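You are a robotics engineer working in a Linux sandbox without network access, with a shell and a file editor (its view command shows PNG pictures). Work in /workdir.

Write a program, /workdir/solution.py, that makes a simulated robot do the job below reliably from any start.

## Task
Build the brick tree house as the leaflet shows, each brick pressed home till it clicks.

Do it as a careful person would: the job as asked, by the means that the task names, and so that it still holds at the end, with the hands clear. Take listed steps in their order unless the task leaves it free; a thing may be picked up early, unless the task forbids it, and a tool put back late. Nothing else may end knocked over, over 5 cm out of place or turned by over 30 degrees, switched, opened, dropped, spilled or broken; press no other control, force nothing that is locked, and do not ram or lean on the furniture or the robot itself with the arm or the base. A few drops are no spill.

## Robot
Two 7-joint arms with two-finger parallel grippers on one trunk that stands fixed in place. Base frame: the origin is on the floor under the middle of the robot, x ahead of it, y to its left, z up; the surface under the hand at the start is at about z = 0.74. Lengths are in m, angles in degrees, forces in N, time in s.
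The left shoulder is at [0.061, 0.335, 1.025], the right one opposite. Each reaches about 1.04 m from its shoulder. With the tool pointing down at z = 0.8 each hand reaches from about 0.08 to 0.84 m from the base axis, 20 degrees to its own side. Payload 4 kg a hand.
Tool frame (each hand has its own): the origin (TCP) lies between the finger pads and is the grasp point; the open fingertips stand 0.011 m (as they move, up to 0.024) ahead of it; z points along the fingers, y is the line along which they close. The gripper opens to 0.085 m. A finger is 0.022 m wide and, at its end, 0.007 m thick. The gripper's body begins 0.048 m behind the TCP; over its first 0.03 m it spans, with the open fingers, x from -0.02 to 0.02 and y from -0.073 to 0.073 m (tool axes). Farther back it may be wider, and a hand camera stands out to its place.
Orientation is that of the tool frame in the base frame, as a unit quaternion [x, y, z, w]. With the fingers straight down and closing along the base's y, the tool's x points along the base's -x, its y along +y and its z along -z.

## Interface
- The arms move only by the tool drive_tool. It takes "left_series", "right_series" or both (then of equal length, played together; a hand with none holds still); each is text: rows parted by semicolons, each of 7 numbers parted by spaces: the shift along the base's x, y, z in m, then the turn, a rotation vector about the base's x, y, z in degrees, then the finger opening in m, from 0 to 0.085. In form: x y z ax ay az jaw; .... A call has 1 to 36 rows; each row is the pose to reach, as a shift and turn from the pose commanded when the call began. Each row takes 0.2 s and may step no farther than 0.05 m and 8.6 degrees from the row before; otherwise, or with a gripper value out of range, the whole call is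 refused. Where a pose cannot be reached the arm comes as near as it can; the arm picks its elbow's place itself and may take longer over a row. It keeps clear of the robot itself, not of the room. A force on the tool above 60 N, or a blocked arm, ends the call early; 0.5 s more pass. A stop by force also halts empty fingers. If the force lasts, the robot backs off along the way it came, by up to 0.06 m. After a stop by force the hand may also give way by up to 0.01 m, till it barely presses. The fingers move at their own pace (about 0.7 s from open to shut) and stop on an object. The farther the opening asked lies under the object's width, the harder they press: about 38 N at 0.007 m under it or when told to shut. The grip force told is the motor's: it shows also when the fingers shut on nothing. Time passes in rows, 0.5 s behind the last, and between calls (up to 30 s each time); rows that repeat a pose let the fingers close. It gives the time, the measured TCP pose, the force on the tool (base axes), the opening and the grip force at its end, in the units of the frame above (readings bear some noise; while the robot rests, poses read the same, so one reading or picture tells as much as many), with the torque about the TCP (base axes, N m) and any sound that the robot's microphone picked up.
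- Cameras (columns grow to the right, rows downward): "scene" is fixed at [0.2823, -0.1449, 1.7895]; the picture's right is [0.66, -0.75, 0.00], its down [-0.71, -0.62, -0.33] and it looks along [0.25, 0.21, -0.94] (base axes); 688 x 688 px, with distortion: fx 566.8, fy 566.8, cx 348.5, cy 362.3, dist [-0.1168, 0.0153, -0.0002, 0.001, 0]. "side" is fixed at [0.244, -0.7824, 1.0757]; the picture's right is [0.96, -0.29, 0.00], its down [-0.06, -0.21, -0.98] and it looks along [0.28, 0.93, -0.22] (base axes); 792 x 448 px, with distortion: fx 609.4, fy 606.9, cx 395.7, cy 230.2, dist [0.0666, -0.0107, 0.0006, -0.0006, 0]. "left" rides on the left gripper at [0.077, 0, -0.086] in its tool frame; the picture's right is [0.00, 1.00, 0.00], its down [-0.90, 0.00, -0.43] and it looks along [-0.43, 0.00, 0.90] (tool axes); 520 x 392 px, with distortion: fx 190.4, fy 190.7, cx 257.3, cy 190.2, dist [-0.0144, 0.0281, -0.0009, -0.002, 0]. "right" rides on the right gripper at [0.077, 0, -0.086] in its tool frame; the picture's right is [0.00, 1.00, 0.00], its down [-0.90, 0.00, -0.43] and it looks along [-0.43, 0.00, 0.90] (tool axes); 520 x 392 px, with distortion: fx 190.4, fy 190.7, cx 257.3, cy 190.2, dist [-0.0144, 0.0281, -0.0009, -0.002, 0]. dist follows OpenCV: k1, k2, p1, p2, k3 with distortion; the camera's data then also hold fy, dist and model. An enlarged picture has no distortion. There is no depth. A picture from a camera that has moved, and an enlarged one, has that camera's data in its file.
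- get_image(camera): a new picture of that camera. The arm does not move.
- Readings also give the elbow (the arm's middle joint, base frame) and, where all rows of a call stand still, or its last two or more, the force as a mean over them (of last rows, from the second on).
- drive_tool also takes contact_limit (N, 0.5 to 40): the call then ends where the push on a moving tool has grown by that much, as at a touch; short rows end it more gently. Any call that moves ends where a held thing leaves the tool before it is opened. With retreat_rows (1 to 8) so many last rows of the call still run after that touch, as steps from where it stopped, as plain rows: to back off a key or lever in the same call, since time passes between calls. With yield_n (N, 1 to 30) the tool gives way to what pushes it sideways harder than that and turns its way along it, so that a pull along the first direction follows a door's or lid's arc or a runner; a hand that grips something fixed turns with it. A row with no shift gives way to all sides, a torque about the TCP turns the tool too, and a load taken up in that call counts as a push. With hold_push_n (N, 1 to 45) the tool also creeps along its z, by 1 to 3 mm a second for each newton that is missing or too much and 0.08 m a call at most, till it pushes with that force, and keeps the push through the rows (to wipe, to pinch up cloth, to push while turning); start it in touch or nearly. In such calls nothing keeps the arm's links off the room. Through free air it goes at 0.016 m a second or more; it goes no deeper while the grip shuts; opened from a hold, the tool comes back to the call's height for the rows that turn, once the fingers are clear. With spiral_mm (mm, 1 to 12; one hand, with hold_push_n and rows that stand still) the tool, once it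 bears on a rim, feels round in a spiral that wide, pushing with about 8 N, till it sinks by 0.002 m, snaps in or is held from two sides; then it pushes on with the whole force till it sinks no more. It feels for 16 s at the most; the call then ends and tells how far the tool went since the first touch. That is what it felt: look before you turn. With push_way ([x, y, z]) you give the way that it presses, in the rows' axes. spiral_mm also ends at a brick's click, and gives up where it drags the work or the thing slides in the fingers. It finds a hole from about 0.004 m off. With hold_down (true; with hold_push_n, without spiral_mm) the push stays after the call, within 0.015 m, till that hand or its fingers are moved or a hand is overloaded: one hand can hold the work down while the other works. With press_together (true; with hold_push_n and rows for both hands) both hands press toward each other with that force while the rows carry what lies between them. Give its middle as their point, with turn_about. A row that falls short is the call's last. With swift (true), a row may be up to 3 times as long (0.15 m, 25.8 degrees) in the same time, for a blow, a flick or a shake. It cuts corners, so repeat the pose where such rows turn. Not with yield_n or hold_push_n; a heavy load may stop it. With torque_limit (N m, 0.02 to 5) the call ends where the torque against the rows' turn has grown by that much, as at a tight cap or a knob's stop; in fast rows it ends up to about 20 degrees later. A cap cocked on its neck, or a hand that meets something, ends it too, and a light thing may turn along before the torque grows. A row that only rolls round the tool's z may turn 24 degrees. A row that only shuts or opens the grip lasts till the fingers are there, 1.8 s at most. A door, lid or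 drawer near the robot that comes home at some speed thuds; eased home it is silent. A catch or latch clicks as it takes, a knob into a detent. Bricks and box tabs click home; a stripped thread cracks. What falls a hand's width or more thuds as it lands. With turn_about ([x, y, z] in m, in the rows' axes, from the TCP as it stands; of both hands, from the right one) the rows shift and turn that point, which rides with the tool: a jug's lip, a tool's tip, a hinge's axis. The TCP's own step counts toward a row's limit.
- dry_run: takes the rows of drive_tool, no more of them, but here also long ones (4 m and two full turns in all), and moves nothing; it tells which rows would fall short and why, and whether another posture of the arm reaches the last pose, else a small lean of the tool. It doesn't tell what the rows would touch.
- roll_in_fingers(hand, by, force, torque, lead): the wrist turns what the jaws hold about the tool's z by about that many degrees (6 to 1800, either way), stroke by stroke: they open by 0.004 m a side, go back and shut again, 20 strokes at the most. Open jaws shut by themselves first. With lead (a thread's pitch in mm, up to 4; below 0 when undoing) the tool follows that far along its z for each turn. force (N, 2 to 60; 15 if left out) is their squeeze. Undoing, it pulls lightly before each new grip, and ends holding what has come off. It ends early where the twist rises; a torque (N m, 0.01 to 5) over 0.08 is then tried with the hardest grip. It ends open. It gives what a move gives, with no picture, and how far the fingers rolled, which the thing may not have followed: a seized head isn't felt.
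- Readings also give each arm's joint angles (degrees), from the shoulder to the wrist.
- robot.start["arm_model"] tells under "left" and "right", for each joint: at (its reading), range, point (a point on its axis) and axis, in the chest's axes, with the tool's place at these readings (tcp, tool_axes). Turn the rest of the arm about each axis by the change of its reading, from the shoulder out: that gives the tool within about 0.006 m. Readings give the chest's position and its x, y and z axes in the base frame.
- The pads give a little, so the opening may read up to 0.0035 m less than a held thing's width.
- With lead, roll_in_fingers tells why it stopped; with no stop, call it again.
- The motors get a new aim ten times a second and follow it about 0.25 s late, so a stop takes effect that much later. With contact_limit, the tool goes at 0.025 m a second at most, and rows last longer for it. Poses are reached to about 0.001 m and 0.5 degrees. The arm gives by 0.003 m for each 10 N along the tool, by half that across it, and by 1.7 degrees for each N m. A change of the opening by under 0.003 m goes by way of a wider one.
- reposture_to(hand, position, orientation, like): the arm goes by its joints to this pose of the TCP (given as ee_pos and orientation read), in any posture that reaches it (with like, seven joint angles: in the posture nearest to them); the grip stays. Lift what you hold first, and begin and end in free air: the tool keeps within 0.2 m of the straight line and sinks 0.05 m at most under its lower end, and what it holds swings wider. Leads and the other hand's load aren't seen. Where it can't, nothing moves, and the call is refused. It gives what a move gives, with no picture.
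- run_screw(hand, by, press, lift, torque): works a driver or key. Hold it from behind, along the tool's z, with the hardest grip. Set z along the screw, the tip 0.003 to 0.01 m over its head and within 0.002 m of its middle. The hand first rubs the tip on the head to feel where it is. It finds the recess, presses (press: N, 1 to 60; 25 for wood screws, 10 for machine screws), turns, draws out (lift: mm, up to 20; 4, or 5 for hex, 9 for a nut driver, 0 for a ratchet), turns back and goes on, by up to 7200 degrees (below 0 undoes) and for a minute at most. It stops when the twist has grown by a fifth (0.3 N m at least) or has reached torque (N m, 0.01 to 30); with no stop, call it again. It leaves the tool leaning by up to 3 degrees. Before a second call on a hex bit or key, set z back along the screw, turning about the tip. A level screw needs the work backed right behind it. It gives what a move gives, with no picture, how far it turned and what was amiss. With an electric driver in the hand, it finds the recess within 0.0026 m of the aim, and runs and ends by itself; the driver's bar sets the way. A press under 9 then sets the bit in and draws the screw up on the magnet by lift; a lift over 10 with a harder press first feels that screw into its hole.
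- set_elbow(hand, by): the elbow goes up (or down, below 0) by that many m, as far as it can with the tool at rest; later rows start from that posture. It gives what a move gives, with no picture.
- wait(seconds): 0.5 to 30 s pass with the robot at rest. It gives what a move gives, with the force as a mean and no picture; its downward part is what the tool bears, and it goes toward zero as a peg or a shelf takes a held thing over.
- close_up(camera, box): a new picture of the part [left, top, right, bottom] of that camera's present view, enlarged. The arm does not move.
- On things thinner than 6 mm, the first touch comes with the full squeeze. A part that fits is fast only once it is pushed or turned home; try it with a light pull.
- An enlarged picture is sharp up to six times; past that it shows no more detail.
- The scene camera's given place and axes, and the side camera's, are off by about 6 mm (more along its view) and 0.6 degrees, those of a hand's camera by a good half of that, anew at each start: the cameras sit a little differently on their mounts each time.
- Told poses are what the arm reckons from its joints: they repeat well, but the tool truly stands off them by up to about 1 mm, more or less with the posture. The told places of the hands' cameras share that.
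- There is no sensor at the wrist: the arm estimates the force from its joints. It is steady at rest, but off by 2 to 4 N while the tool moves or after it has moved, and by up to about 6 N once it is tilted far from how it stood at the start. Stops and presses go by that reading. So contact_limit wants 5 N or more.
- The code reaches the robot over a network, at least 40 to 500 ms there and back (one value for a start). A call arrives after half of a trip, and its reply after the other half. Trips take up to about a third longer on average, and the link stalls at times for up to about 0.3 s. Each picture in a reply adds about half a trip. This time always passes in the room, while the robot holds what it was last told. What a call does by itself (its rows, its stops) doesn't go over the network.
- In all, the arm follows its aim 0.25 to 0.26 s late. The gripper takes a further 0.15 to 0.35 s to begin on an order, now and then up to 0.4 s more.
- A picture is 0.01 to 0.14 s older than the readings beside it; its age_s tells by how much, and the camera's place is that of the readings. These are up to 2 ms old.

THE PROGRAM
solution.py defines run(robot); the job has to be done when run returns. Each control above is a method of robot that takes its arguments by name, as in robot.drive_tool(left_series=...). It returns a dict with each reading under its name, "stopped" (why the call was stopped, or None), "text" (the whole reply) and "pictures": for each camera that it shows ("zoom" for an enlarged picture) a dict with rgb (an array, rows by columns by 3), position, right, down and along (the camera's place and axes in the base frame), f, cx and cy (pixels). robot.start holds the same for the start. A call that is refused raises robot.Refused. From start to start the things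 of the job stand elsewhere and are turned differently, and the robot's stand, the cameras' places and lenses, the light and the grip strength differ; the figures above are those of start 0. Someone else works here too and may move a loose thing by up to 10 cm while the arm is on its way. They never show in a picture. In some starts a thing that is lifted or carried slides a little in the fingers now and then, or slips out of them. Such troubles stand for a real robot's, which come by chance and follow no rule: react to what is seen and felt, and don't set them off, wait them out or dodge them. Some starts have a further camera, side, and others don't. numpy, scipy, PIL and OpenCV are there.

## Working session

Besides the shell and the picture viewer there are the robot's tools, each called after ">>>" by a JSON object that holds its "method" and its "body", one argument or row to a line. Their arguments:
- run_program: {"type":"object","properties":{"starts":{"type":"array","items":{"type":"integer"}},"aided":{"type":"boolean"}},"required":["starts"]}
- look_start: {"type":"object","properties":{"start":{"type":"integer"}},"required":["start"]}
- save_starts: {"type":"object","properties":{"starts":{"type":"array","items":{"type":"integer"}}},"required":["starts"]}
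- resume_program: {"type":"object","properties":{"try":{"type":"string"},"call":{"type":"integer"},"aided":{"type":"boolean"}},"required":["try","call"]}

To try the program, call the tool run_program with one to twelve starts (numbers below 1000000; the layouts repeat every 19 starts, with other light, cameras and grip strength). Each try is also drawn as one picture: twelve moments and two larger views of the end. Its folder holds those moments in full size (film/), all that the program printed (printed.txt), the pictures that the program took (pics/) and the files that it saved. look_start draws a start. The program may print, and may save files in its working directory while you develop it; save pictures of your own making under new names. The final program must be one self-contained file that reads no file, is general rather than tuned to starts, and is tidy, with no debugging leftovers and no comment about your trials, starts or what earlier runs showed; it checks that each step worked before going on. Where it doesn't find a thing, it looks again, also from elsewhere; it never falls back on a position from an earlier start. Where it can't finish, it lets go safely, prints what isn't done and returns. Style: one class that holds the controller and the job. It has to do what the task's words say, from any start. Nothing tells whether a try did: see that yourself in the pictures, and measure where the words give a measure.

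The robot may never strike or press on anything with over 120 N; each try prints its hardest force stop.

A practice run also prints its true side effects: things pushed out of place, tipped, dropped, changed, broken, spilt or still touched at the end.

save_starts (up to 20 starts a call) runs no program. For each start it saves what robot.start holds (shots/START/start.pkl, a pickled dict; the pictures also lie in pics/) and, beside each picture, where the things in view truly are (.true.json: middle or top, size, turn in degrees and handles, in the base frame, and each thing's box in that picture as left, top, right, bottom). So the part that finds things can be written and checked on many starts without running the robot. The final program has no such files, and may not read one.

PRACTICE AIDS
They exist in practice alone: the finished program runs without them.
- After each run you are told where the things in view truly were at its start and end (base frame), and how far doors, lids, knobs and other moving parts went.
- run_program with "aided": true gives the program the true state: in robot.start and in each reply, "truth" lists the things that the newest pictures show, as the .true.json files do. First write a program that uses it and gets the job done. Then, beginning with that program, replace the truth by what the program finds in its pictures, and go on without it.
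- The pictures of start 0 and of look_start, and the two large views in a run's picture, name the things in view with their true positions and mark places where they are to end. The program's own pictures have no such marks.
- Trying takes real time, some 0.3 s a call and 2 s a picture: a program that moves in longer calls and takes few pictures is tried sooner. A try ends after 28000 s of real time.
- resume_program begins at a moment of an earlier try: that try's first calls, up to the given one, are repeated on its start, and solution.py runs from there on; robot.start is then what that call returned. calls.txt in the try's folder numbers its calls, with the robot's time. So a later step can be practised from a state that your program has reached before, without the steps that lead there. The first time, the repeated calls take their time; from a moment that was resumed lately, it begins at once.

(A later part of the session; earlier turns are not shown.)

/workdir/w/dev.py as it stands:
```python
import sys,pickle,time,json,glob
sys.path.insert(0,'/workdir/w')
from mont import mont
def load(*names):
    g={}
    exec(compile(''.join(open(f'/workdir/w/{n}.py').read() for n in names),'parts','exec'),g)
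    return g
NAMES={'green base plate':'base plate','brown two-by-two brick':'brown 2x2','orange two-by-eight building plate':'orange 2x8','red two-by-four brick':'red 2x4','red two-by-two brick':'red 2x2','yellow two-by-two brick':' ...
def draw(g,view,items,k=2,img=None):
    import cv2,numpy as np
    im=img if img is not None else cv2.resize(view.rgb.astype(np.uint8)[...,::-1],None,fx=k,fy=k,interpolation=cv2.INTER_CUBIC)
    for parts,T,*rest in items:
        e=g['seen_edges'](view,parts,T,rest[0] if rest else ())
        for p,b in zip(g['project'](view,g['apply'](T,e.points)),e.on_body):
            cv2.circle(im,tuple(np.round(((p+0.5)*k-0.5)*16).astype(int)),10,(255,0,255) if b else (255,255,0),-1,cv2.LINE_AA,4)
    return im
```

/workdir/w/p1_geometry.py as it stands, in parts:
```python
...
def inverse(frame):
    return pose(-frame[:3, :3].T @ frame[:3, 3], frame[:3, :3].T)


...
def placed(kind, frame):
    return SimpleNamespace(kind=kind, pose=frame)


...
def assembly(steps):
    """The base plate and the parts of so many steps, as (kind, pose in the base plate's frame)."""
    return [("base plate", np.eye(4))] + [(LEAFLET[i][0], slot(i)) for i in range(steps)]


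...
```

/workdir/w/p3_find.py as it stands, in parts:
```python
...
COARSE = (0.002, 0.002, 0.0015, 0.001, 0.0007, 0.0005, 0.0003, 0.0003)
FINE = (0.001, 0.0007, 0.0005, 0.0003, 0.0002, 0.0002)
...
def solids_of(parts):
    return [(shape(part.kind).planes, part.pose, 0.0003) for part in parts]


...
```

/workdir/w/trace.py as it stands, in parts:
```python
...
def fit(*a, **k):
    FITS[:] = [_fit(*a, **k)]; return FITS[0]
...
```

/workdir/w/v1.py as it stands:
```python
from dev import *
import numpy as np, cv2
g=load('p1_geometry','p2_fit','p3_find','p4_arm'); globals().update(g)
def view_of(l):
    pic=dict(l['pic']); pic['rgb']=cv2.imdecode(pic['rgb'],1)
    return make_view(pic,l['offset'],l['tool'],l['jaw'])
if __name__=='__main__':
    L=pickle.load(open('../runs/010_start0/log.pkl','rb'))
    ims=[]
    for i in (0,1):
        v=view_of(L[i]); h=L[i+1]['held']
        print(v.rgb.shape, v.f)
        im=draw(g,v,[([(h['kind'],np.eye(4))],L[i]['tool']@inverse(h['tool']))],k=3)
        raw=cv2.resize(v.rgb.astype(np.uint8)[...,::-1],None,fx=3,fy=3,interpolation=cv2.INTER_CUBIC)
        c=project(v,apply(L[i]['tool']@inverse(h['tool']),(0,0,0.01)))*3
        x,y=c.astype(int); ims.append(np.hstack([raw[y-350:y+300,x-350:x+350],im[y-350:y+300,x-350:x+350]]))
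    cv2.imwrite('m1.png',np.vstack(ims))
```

```bash
cd /workdir; grep "GAUGE\|CLICK\|TAKE\|!!" runs/014_start13/trace.txt | sed 's/drive press//; s/ T \[[^]]*\]//' | cut -c1-150 | grep -n "" | sed -n '1,200p' | grep -v "GAUGE align" | cut -d: -f2- | head -60; tail -42 runs/014_start13/trace.txt | sed 's/ T \[[^]]*\]//' | cut -c1-220
```

```text
  100 c43   TAKE brown 2x2@[632 432 761] tilt0 yaw67 m0.77 left lean 0 gripcost 0.0 cost 0.2 open 0.048 SEAT 0
  114 c52      GAUGE engage 0 off(tool xy) 0.11 0.02 beside 0.16 above 3.50 3.63 turn [ 0.3  0.2 -0.1]
  120 c58      GAUGE press 0 off(tool xy) -0.15 -0.03 beside 0.18 above 0.03 0.18 turn [0.2 0.3 0.2]
  127 c64   TAKE brown 2x2@[479 364 761] tilt0 yaw31 m0.73 left lean 0 gripcost 0.0 cost 0.2 open 0.048 SEAT 1
  140 c73      GAUGE engage 1 off(tool xy) -0.14 0.02 beside 0.09 above 3.41 3.49 turn [-0.1  0.2  0.2]
  146 c79      GAUGE press 1 off(tool xy) -0.11 -0.14 beside 0.25 above 0.14 0.31 turn [0.1 0.5 0.4]
  154 c85   TAKE brown 2x2@[522 -25 761] tilt0 yaw5 m0.79 left lean 0 gripcost 0.0 cost 0.3 open 0.048 SEAT 2
  168 c94      GAUGE engage 2 off(tool xy) -0.01 -0.01 beside 0.01 above 3.42 3.56 turn [0.2 0.3 0. ]
  174 c100     GAUGE press 2 off(tool xy) 0.36 -0.05 beside 0.38 above 0.39 0.63 turn [-0.3  0.5 -0.1]
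  182 c106  TAKE brown 2x2@[708 184 761] tilt0 yaw55 m0.77 left lean 0 gripcost 0.0 cost 0.4 open 0.048 SEAT 3
  195 c115     GAUGE engage 3 off(tool xy) -0.07 -0.14 beside 0.14 above 3.33 3.44 turn [ 0.3 -0.1  0.1]
  201 c121     GAUGE press 3 off(tool xy) 0.44 -0.17 beside 0.50 above 0.40 0.61 turn [-0.   0.8  0.1]
  212 c128  TAKE orange 2x8@[ 788 -293  754] tilt0 yaw142 m0.77 right lean 7 gripcost 0.2 cost 1.0 open 0.048 SEAT 4
  228 c137     GAUGE engage 4 off(tool xy) -0.46 0.32 beside 1.21 above 4.57 4.79 turn [-0.3 -0.1 -0.2]
  231 c140     GAUGE engage 4 off(tool xy) 0.45 0.18 beside 0.29 above 3.70 4.13 turn [-0.2  0.2 -0.1]
  244 c152     GAUGE press 4 off(tool xy) 0.00 0.33 beside 0.92 above -9.18 0.54 turn [0.2 5.  0.1]
  251 c158  TAKE red 2x4@[611 -98 761] tilt0 yaw86 m0.83 right lean 0 gripcost 0.0 cost 0.4 open 0.048 SEAT 5
  263 c167     GAUGE engage 5 off(tool xy) 0.20 1.37 beside 1.46 above 4.22 4.64 turn [-0.7 -0.3  0.2]
  266 c170     GAUGE engage 5 off(tool xy) -0.21 0.11 beside 0.29 above 3.58 3.63 turn [0.1 0.  0.1]
  279 c181     GAUGE press 5 off(tool xy) -0.16 0.12 beside 0.23 above -0.03 0.33 turn [ 0.1 -0.4  0.1]
  295 c189  TAKE brown 2x2@[551 509 761] tilt0 yaw77 m0.81 left lean 0 gripcost 0.0 cost 0.4 open 0.048 SEAT 6
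  311 c199     GAUGE engage 6 off(tool xy) -0.51 -0.11 beside 0.47 above 2.94 3.08 turn [ 0.3 -0.2  0.1]
  319 c206     GAUGE press 6 off(tool xy) -0.52 -0.32 beside 0.65 above -0.39 -0.19 turn [0.2 0.5 0.2]
  325 c212  TAKE yellow 2x2@[506 208 761] tilt0 yaw39 m0.77 left lean 0 gripcost 0.0 cost 0.2 open 0.048 SEAT 7
  339 c221     GAUGE engage 7 off(tool xy) 0.31 -0.14 beside 0.37 above 3.60 3.64 turn [0.1 0.1 0.2]
  345 c227     GAUGE press 7 off(tool xy) 0.33 -0.21 beside 0.41 above 0.53 0.56 turn [-0.1  0.   0.1]
  357 c234  TAKE red 2x2@[ 756 -103  761] tilt0 yaw26 m0.87 right lean 7 gripcost 0.0 cost 0.6 open 0.048 SEAT 8
  372 c243     GAUGE engage 8 off(tool xy) 0.29 0.06 beside 0.17 above 3.29 3.46 turn [-0.3 -0.3 -0.1]
  381 c251     GAUGE press 8 off(tool xy) -0.14 0.16 beside 0.21 above -0.26 -0.02 turn [-0.2 -0.7 -0.1]
  393 c258  TAKE brown 2x2@[465 279 755] tilt26 yaw3 m0.80 left lean 11 gripcost 0.2 cost 1.7 open 0.048 SEAT 9
  409 c267     GAUGE engage 9 off(tool xy) -0.94 -0.15 beside 0.18 above 3.28 3.38 turn [-0.3  0.1 -0.2]
  415 c273     GAUGE press 9 off(tool xy) -0.81 -0.13 beside 0.96 above -0.34 -0.23 turn [-0.4  0.  -0.1]
  424 c279  TAKE blue slope@[791 474 761] tilt0 yaw33 m0.79 left lean 7 gripcost 0.1 cost 1.0 open 0.048 SEAT 10
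  440 c288     GAUGE engage 10 off(tool xy) -0.37 -0.20 beside 0.94 above 4.68 4.88 turn [0.4 0.3 0.1]
  443 c291     GAUGE engage 10 off(tool xy) 0.75 -0.03 beside 0.41 above 3.27 3.39 turn [-0.1  0.4  0. ]
  449 c297     GAUGE press 10 off(tool xy) -0.03 -0.21 beside 0.25 above -0.31 0.06 turn [-0.1  1.3  0.3]
  458 c303  TAKE blue slope@[471 -30 756] tilt25 yaw1 m0.76 left lean 25 gripcost 0.0 cost 1.0 open 0.048 SEAT 11
  483 c318  TAKE blue slope@[561 -72 761] tilt0 yaw100 m0.81 left lean 0 gripcost 0.0 cost 0.2 open 0.048 SEAT 11
  496 c327     GAUGE engage 11 off(tool xy) -0.09 0.09 beside 0.16 above 3.79 3.99 turn [-0.2 -0.5  0.1]
  502 c333     GAUGE press 11 off(tool xy) -3.18 0.04 beside 3.19 above -3.11 -2.44 turn [-0.5 -1.9  0.2]
  510 c339  TAKE green 2x6@[571 278 761] tilt0 yaw175 m0.68 left lean 0 gripcost 0.0 cost 0.2 open 0.048 SEAT 12
  525 c348     GAUGE engage 12 off(tool xy) -0.30 -0.17 beside 0.45 above 3.62 3.90 turn [-0.2 -0.8  0.4]
  532 c354     GAUGE press 12 off(tool xy) 0.47 -0.20 beside 0.52 above 0.72 0.87 turn [-0.3 -0.2  0.1]
  544 c361  TAKE light green 2x4@[ 635 -228  761] tilt0 yaw117 m0.74 right lean 15 gripcost 0.1 cost 2.3 open 0.048 SEAT 13
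  562 c371     GAUGE engage 13 off(tool xy) 0.82 -0.03 beside 0.13 above 3.38 3.80 turn [-0.1  0.4 -0. ]
  575 c382     GAUGE press 13 off(tool xy) -0.15 0.19 beside 0.30 above -0.10 0.23 turn [-0.2 -0.3 -0.2]
  592 c391  TAKE green 2x2@[742  82 761] tilt0 yaw28 m0.76 left lean 7 gripcost 0.0 cost 0.8 open 0.048 SEAT 14
  606 c400     GAUGE engage 14 off(tool xy) 1.02 -0.46 beside 0.75 above 3.85 3.94 turn [0.2 0.1 0.2]
  609 c403     GAUGE engage 14 off(tool xy) -0.01 -0.00 beside 0.44 above 3.07 3.20 turn [ 0.4  0.1 -0.2]
  616 c409     GAUGE press 14 off(tool xy) 0.65 -0.01 beside 0.42 above 1.85 2.05 turn [ 0.2 -0.6 -0.1]
  616 c409    !! NO CLICK
  575 c382    pic 89 press right [616. 152. 855.] 0.13
  575 c382     held score 0.82 moved(tool axes) [ 2.1 -0.2 -6.3] [ 0.  -0.9 -0.3]
  575 c382     plate fit 0.74 rim 0.84 n 386 moved [-1.  -0.5  3.2] [-0.4  0.3  0.1]
  575 c382     GAUGE press 13 off(tool xy) -0.15 0.19 beside 0.30 above -0.10 0.23 turn [-0.2 -0.3 -0.2]
  575 c382    clicked
  579 c386    pic 90 sits_home right [616. 140. 873.] 0.16
  579 c386     plate fit 0.61 rim 0.59 n 1942 moved [ 1.1  0.7 -2.7] [ 0.3 -0.6 -0.5]
  583 c388    pic 91 sits_home right [616. 140. 873.] 0.16
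  583 c388     plate fit 0.67 rim 0.69 n 2146 moved [ 0.8  0.9 -3.5] [ 0.6 -0.5 -0.5]
  583 c388    home 13 score 0.80 [0.3 0.  0. ] [ 0.4 -0.   0.5] real 837 cpu 45
  592 c391    pic 92 inspect left [742.  82. 761.] 0.13
  592 c391     fresh: green 2x2@[742  82 761] tilt0 yaw28 m0.76 | missing 0
  592 c391  TAKE green 2x2@[742  82 761] tilt0 yaw28 m0.76 left lean 7 gripcost 0.0 cost 0.8 open 0.048 SEAT 14
  602 c397    pic 93 align left [616. 127. 907.] 0.12
  602 c397     held score 0.74 moved(tool axes) [-0.8 -1.4 -0. ] [0.2 0.3 0.2]
  602 c397     plate fit 0.58 rim 0.68 n 969 moved [ 1.2 -0.  -0.1] [ 0.  -0.  -0.1]
  602 c397     GAUGE align 14 off(tool xy) 3.97 0.22 beside 0.21 above 30.31 30.48 turn [-0.4  0.1 -0.3]
  604 c398     drive engage left to [615.7 142.8 916.8] err [ 0.8 -1.4  0.2] 0.6deg F [0.5, 1.3, 0.5] w 0.0317  []
  606 c399     drive engage left to [615.1 143.  910.8] err [ 1.2 -1.5  2.9] 0.4deg F [0.3, 0.1, 4.5] w 0.0317  []
  606 c400    pic 94 engage left [617. 127. 880.] 0.12
  606 c400     held score 0.72 moved(tool axes) [-0.   0.5 -0.5] [ 0.1 -0.   0.1]
  606 c400     plate fit 0.61 rim 0.65 n 830 moved [-0.5  0.   0.3] [-0.1 -0.  -0. ]
  606 c400     GAUGE engage 14 off(tool xy) 1.02 -0.46 beside 0.75 above 3.85 3.94 turn [0.2 0.1 0.2]
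  607 c401     drive engage left to [615.7 142.8 915.8] err [ 0.7 -1.1 -0.5] 0.6deg F [-1.0, 0.4, 0.3] w 0.0317  []
  609 c402     drive engage left to [614.7 143.5 910.8] err [ 1.6 -1.4  2.3] 0.4deg F [1.8, 0.1, 4.0] w 0.0317  []
  609 c403    pic 95 engage left [617. 128. 880.] 0.12
  609 c403     held score 0.72 moved(tool axes) [-0.1  0.1  0.1] [0.  0.  0.1]
  609 c403     plate fit 0.64 rim 0.69 n 815 moved [ 0.4 -0.  -0.1] [ 0.1  0.  -0. ]
  609 c403     GAUGE engage 14 off(tool xy) -0.01 -0.00 beside 0.44 above 3.07 3.20 turn [ 0.4  0.1 -0.2]
  609 c403    press seat [615.3 143.3 909.6]
  611 c404     drive press left to [613.9 143.8 906.8] err [ 2.2 -1.6  5.8] 0.4deg F [1.5, 0.8, 8.5] w 0.0317  []
  612 c405     drive press left to [613.1 144.1 902.8] err [ 2.7 -2.2  7.6] 0.6deg F [1.0, 1.6, 10.9] w 0.0317  []
  613 c406     drive press left to [612.2 144.4 898.8] err [ 3.6 -2.4 11.1] 0.6deg F [0.5, 0.9, 15.5] w 0.0317  ['heard: click']
  614 c407     drive press left to [611.4 144.7 894.8] err [ 4.1 -2.7 14.5] 0.7deg F [0.2, 2.5, 20.8] w 0.0317  []
  616 c408     drive press left to [615.3 143.3 908.3] err [ 1.  -1.3  1.2] 0.4deg F [-0.8, 1.5, 2.7] w 0.0317  []
  616 c409    pic 96 press left [617. 128. 876.] 0.12
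  616 c409     held score 0.55 moved(tool axes) [ 1.3 -0.3 -2.7] [-0.4 -0.8  0.1]
  616 c409     plate fit 0.66 rim 0.71 n 834 moved [-0.   0.1  0.4] [0.1 0.1 0. ]
  616 c409     GAUGE press 14 off(tool xy) 0.65 -0.01 beside 0.42 above 1.85 2.05 turn [ 0.2 -0.6 -0.1]
  616 c409    !! NO CLICK
  621 c412     drive set_down left to [612.1 250.2 807.9] err [ 7.7 -3.1 72.5] 1.3deg F [0.2, 1.8, 0.0] w 0.0317 stopped in row 10 (left hand): the force on the tool passed its limit at 60 N (the readings are from after 
  624 c414     drive set_down left to [612.1 250.2 807.9] err [ 8.2 -1.5 55.1] 1.7deg F [-2.6, 0.5, 3.4] w 0.0347 stopped in row 5 (left hand): the force on the tool passed its limit at 63 N (the readings are from after 
```

```bash
cd /workdir; T=runs/014_start13/trace.txt; (sed -n '/^  231 c140    press seat/,/^  251 c158  TAKE/p' $T; sed -n '/^  496 c327    press seat/,/^  510 c339  TAKE/p' $T;  sed -n '/^  562 c371    press seat/,/^  575 c382    clicked/p' $T; sed -n '/^  458 c303  TAKE/,/^  483 c318  TAKE/p' $T) | sed 's/drive press//' | cut -c1-150
```

```text
  231 c140    press seat [616.3  89.4 820.1]
  232 c141      right to [615.1  88.4 817.3] err [1.3 0.1 7.5] 0.6deg F [-1.0, -0.8, 9.6] T [-0.25, 0.03, -0.08] w 0.0317  []
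  233 c142      right to [614.4  87.9 813.3] err [ 2.   0.6 11.3] 0.7deg F [-1.4, -0.6, 13.9] T [-0.19, 0.07, -0.05] w 0.0317  []
  234 c143      right to [613.7  87.4 809.3] err [ 2.5  1.2 14.7] 0.9deg F [-1.2, -0.9, 18.8] T [-0.19, 0.07, -0.04] w 0.0317  []
  236 c144      right to [613.   86.8 805.3] err [ 3.   1.8 16.1] 1.2deg F [-1.4, -0.6, 20.0] T [-0.25, 0.04, -0.01] w 0.0317  []
  237 c145      right to [612.3  86.3 801.3] err [ 3.7  2.3 19.9] 1.4deg F [-1.6, -0.1, 23.9] T [-0.24, 0.04, -0.03] w 0.0317  []
  238 c146      right to [611.6  85.8 797.3] err [ 4.5  2.8 23.1] 1.6deg F [-3.0, -1.0, 27.8] T [-0.23, 0.0, -0.04] w 0.0317  ['heard: click']
  239 c147      right to [610.9  85.2 793.3] err [ 5.1  3.5 25.9] 1.8deg F [-2.2, -1.2, 29.9] T [-0.18, 0.09, 0.01] w 0.0317  []
  240 c148      right to [610.2  84.7 789.3] err [ 6.   4.  24.5] 1.9deg F [-1.3, -0.1, 29.1] T [-0.1, 0.03, 0.04] w 0.0317  []
  242 c149      right to [609.5  84.2 785.3] err [ 6.3  4.4 22.9] 1.9deg F [1.3, 0.5, 26.3] T [0.04, -0.03, -0.03] w 0.0317  []
  243 c150      right to [608.8  83.6 781.3] err [ 6.9  5.1 25.9] 2.1deg F [1.2, -0.2, 29.1] T [-0.08, 0.08, 0.04] w 0.0317  []
  244 c151      right to [616.3  89.4 806.2] err [ 0.1 -0.1  1. ] 0.7deg F [0.0, -0.7, 3.3] T [0.21, -0.16, 0.06] w 0.0314  []
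  244 c152    pic 40 press right [616. 104. 774.] 0.16
  244 c152     held score 0.37 moved(tool axes) [ 1.5 -0.1 -9.7] [0.3 3.9 0.1]
  244 c152     plate fit 0.75 rim 0.95 n 684 moved [-0.5  0.7  0.3] [-0.   0.   0.2]
  244 c152     GAUGE press 4 off(tool xy) 0.00 0.33 beside 0.92 above -9.18 0.54 turn [0.2 5.  0.1]
  244 c152    clicked
  248 c156    pic 41 sits_home right [616.  93. 800.] 0.19
  248 c156     plate fit 0.66 rim 0.71 n 1651 moved [ 0.8 -0.1 -0.1] [-0.   0.2  0. ]
  248 c156    home 4 score 0.78 [0.  0.  0.4] [-0.5 -0.1 -0. ] real 351 cpu 28
  251 c158    pic 42 inspect right [611. -95. 761.] 0.16
  251 c158     fresh: red 2x4@[611 -98 761] tilt0 yaw86 m0.83 | missing 0
  251 c158  TAKE red 2x4@[611 -98 761] tilt0 yaw86 m0.83 right lean 0 gripcost 0.0 cost 0.4 open 0.048 SEAT 5
  496 c327    press seat [617.3  75.6 870. ]
  498 c328      left to [615.9  76.2 867.2] err [ 1.9 -1.2  6.9] 0.3deg F [0.8, 1.5, 8.2] T [-0.27, 0.09, 0.06] w 0.032  []
  499 c329      left to [615.1  76.6 863.2] err [ 2.9 -1.6  8.3] 0.3deg F [0.9, -0.1, 11.5] T [-0.04, -0.06, 0.09] w 0.032  []
  500 c330      left to [614.3  77.  859.2] err [ 3.7 -2.1 12.3] 0.4deg F [-1.4, 1.0, 17.5] T [0.01, -0.05, 0.11] w 0.032  []
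  501 c331      left to [613.5  77.4 855.2] err [ 4.2 -2.8 15.7] 0.5deg F [-0.8, 0.5, 20.8] T [0.08, -0.01, 0.1] w 0.0317  ['heard: click']
  502 c332      left to [617.3  75.6 869.9] err [ 0.8 -1.   1.2] 0.3deg F [-1.3, 0.1, 2.7] T [-0.02, -0.21, -0.02] w 0.0317  []
  502 c333    pic 79 press left [618.  64. 836.] 0.12
  502 c333     held score 0.60 moved(tool axes) [-3.4  0.1  3. ] [-0.4 -1.7  0.2]
  502 c333     plate fit 0.70 rim 0.73 n 1030 moved [-0.   0.1  0.3] [ 0.   0.1 -0.1]
  502 c333     GAUGE press 11 off(tool xy) -3.18 0.04 beside 3.19 above -3.11 -2.44 turn [-0.5 -1.9  0.2]
  502 c333    clicked
  506 c337    pic 80 sits_home left [619.  75. 851.] 0.15
  506 c337     plate fit 0.63 rim 0.69 n 1717 moved [ 0.3  0.2 -0.1] [ 0.1 -0.1 -0. ]
  506 c337    home 11 score 0.71 [ 0.2 -0.1  0.7] [ 0.5 -0.8 -0.3] real 706 cpu 40
  510 c339    pic 81 inspect left [573. 279. 761.] 0.18
  510 c339     fresh: green 2x6@[571 278 761] tilt0 yaw175 m0.68 | missing 0
  510 c339  TAKE green 2x6@[571 278 761] tilt0 yaw175 m0.68 left lean 0 gripcost 0.0 cost 0.2 open 0.048 SEAT 12
  562 c371    press seat [616.7 133.6 890.2]
  564 c372      right to [615.5 132.6 887.4] err [0.9 0.9 6.3] 0.5deg F [-0.4, 1.4, 8.3] T [-0.1, -0.1, -0.1] w 0.0317  []
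  565 c373      right to [614.9 132.  883.4] err [ 1.4  1.5 10.1] 0.9deg F [-1.2, 0.7, 12.1] T [-0.09, -0.15, -0.12] w 0.0317  []
  566 c374      right to [614.2 131.5 879.4] err [ 2.   2.  13.7] 1.0deg F [-1.0, 0.5, 15.3] T [-0.05, -0.22, -0.12] w 0.0317  []
  567 c375      right to [613.5 130.9 875.4] err [ 2.6  2.4 17.5] 1.2deg F [-0.1, 1.3, 19.5] T [-0.09, -0.17, -0.09] w 0.0317  []
  568 c376      right to [612.8 130.3 871.4] err [ 3.3  3.  19.2] 1.3deg F [-0.1, 0.6, 20.6] T [-0.05, -0.11, 0.01] w 0.0317  []
  570 c377      right to [612.2 129.7 867.4] err [ 3.8  3.6 23.1] 1.5deg F [0.2, 0.5, 24.7] T [-0.1, -0.07, 0.01] w 0.0317  []
  571 c378      right to [611.5 129.2 863.4] err [ 4.4  4.2 26.3] 1.8deg F [1.3, 1.8, 26.9] T [-0.04, -0.11, 0.04] w 0.0317  ['heard: click']
  572 c379      right to [610.8 128.6 859.4] err [ 5.1  4.5 29.1] 2.0deg F [0.5, 0.9, 30.5] T [-0.02, -0.05, -0.06] w 0.0317  []
  573 c380      right to [610.1 128.  855.4] err [ 5.8  5.1 32.8] 2.1deg F [-0.5, 1.3, 34.3] T [-0.09, 0.01, -0.03] w 0.0317  []
  575 c381      right to [616.7 133.6 887.2] err [-0.2  0.2 -0.6] 0.1deg F [-0.5, 0.6, -1.2] T [-0.04, -0.23, -0.1] w 0.0317  []
  575 c382    pic 89 press right [616. 152. 855.] 0.13
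  575 c382     held score 0.82 moved(tool axes) [ 2.1 -0.2 -6.3] [ 0.  -0.9 -0.3]
  575 c382     plate fit 0.74 rim 0.84 n 386 moved [-1.  -0.5  3.2] [-0.4  0.3  0.1]
  575 c382     GAUGE press 13 off(tool xy) -0.15 0.19 beside 0.30 above -0.10 0.23 turn [-0.2 -0.3 -0.2]
  575 c382    clicked
  458 c303  TAKE blue slope@[471 -30 756] tilt25 yaw1 m0.76 left lean 25 gripcost 0.0 cost 1.0 open 0.048 SEAT 11
  470 c309    pic 75 align left [620.  67. 867.] 0.12
  470 c309     held score 0.79 moved(tool axes) [ 3.  -1.  -2.6] [ 0.4 -0.3 -0. ]
  470 c309     plate fit 0.70 rim 0.76 n 1146 moved [-0.2 -0.2 -0.1] [ 0.1  0.1 -0. ]
  470 c309     GAUGE align 11 off(tool xy) 1.94 -1.85 beside 2.82 above 33.16 33.40 turn [ 0.3 -0.5  0.1]
  472 c310     drive engage left to [617.2  78.4 875.7] err [ 0.8 -0.3 12.8] 0.5deg F [-0.9, 1.4, -0.7] T [-0.25, -0.18, -0.17] w 0.0317 stopped in ro
  479 c314     drive set_down left to [559.  -69.3 778.6] err [ 0.8 -0.8  2. ] 0.7deg F [-0.2, 0.4, 3.9] T [0.12, -0.07, 0.05] w 0.0317  []
  483 c318    pic 76 inspect left [560. -72. 761.] 0.13
  483 c318     fresh: blue slope@[561 -72 761] tilt0 yaw100 m0.81 | missing 0
  483 c318  TAKE blue slope@[561 -72 761] tilt0 yaw100 m0.81 left lean 0 gripcost 0.0 cost 0.2 open 0.048 SEAT 11
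```

```bash
cd /workdir/w; cat > v3.py <<'E'
# v3.py run idx...: pictures with the fitted held part and model drawn in
from v1 import *
L=pickle.load(open('../runs/%s/log.pkl'%sys.argv[1],'rb')); ims=[]
for i in map(int,sys.argv[2:]):
    l=L[i]; v=view_of(l); n=L[min(i+1,len(L)-1)]
    items=[]; bl=[]
    if l['held']:
        h=l['held']; f=fit(v,[(h['kind'],np.eye(4))],l['tool']@inverse(h['tool']),(0.005,0.002,0.005,1,8,1),COARSE+FINE[-2:],(),0.003)
        items.append(([(h['kind'],np.eye(4))],f.pose)); bl=solids_of([placed(h['kind'],f.pose)])
    if l['plate'] is not None:
        b=l['built']+(l['tag']=='sits_home')
        p=fit(v,assembly(b),l['plate'],(0.004,0.004,0.003,0.3,0.3,3),COARSE+FINE[-2:],bl,0.004); items.append((assembly(b),p.pose,bl))
    im=draw(g,v,items,k=1.5); cv2.putText(im,'%d %s'%(i,l['tag']),(5,20),0,0.7,(0,0,255),2); ims.append(im)
while len(ims)%2: ims.append(ims[0]*0)
cv2.imwrite('m1.png',np.vstack([np.hstack(ims[i:i+2]) for i in range(0,len(ims),2)]))
E
grep "pic .* press" ../runs/014_start13/trace.txt | cut -c1-40 | tr '\n' ' '; python3 v3.py 014_start13 41 89 91 96
```

```text
  120 c58     pic 19 press left [618.  3   146 c79     pic 24 press left [616. 12   174 c100    pic 29 press left [617.  3   201 c121    pic 34 press left [616. 12   244 c152    pic 40 press right [616. 1   279 c181    pic 46 press right [617.     319 c206    pic 51 press left [616. 13   345 c227    pic 56 press left [618.  3   381 c251    pic 61 press right [618.     415 c273    pic 66 press left [617. 13   449 c297    pic 72 press left [619.  3   502 c333    pic 79 press left [618.  6   532 c354    pic 84 press left [616. 12   575 c382    pic 89 press right [616. 1   616 c409    pic 96 press left [617. 12 
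```

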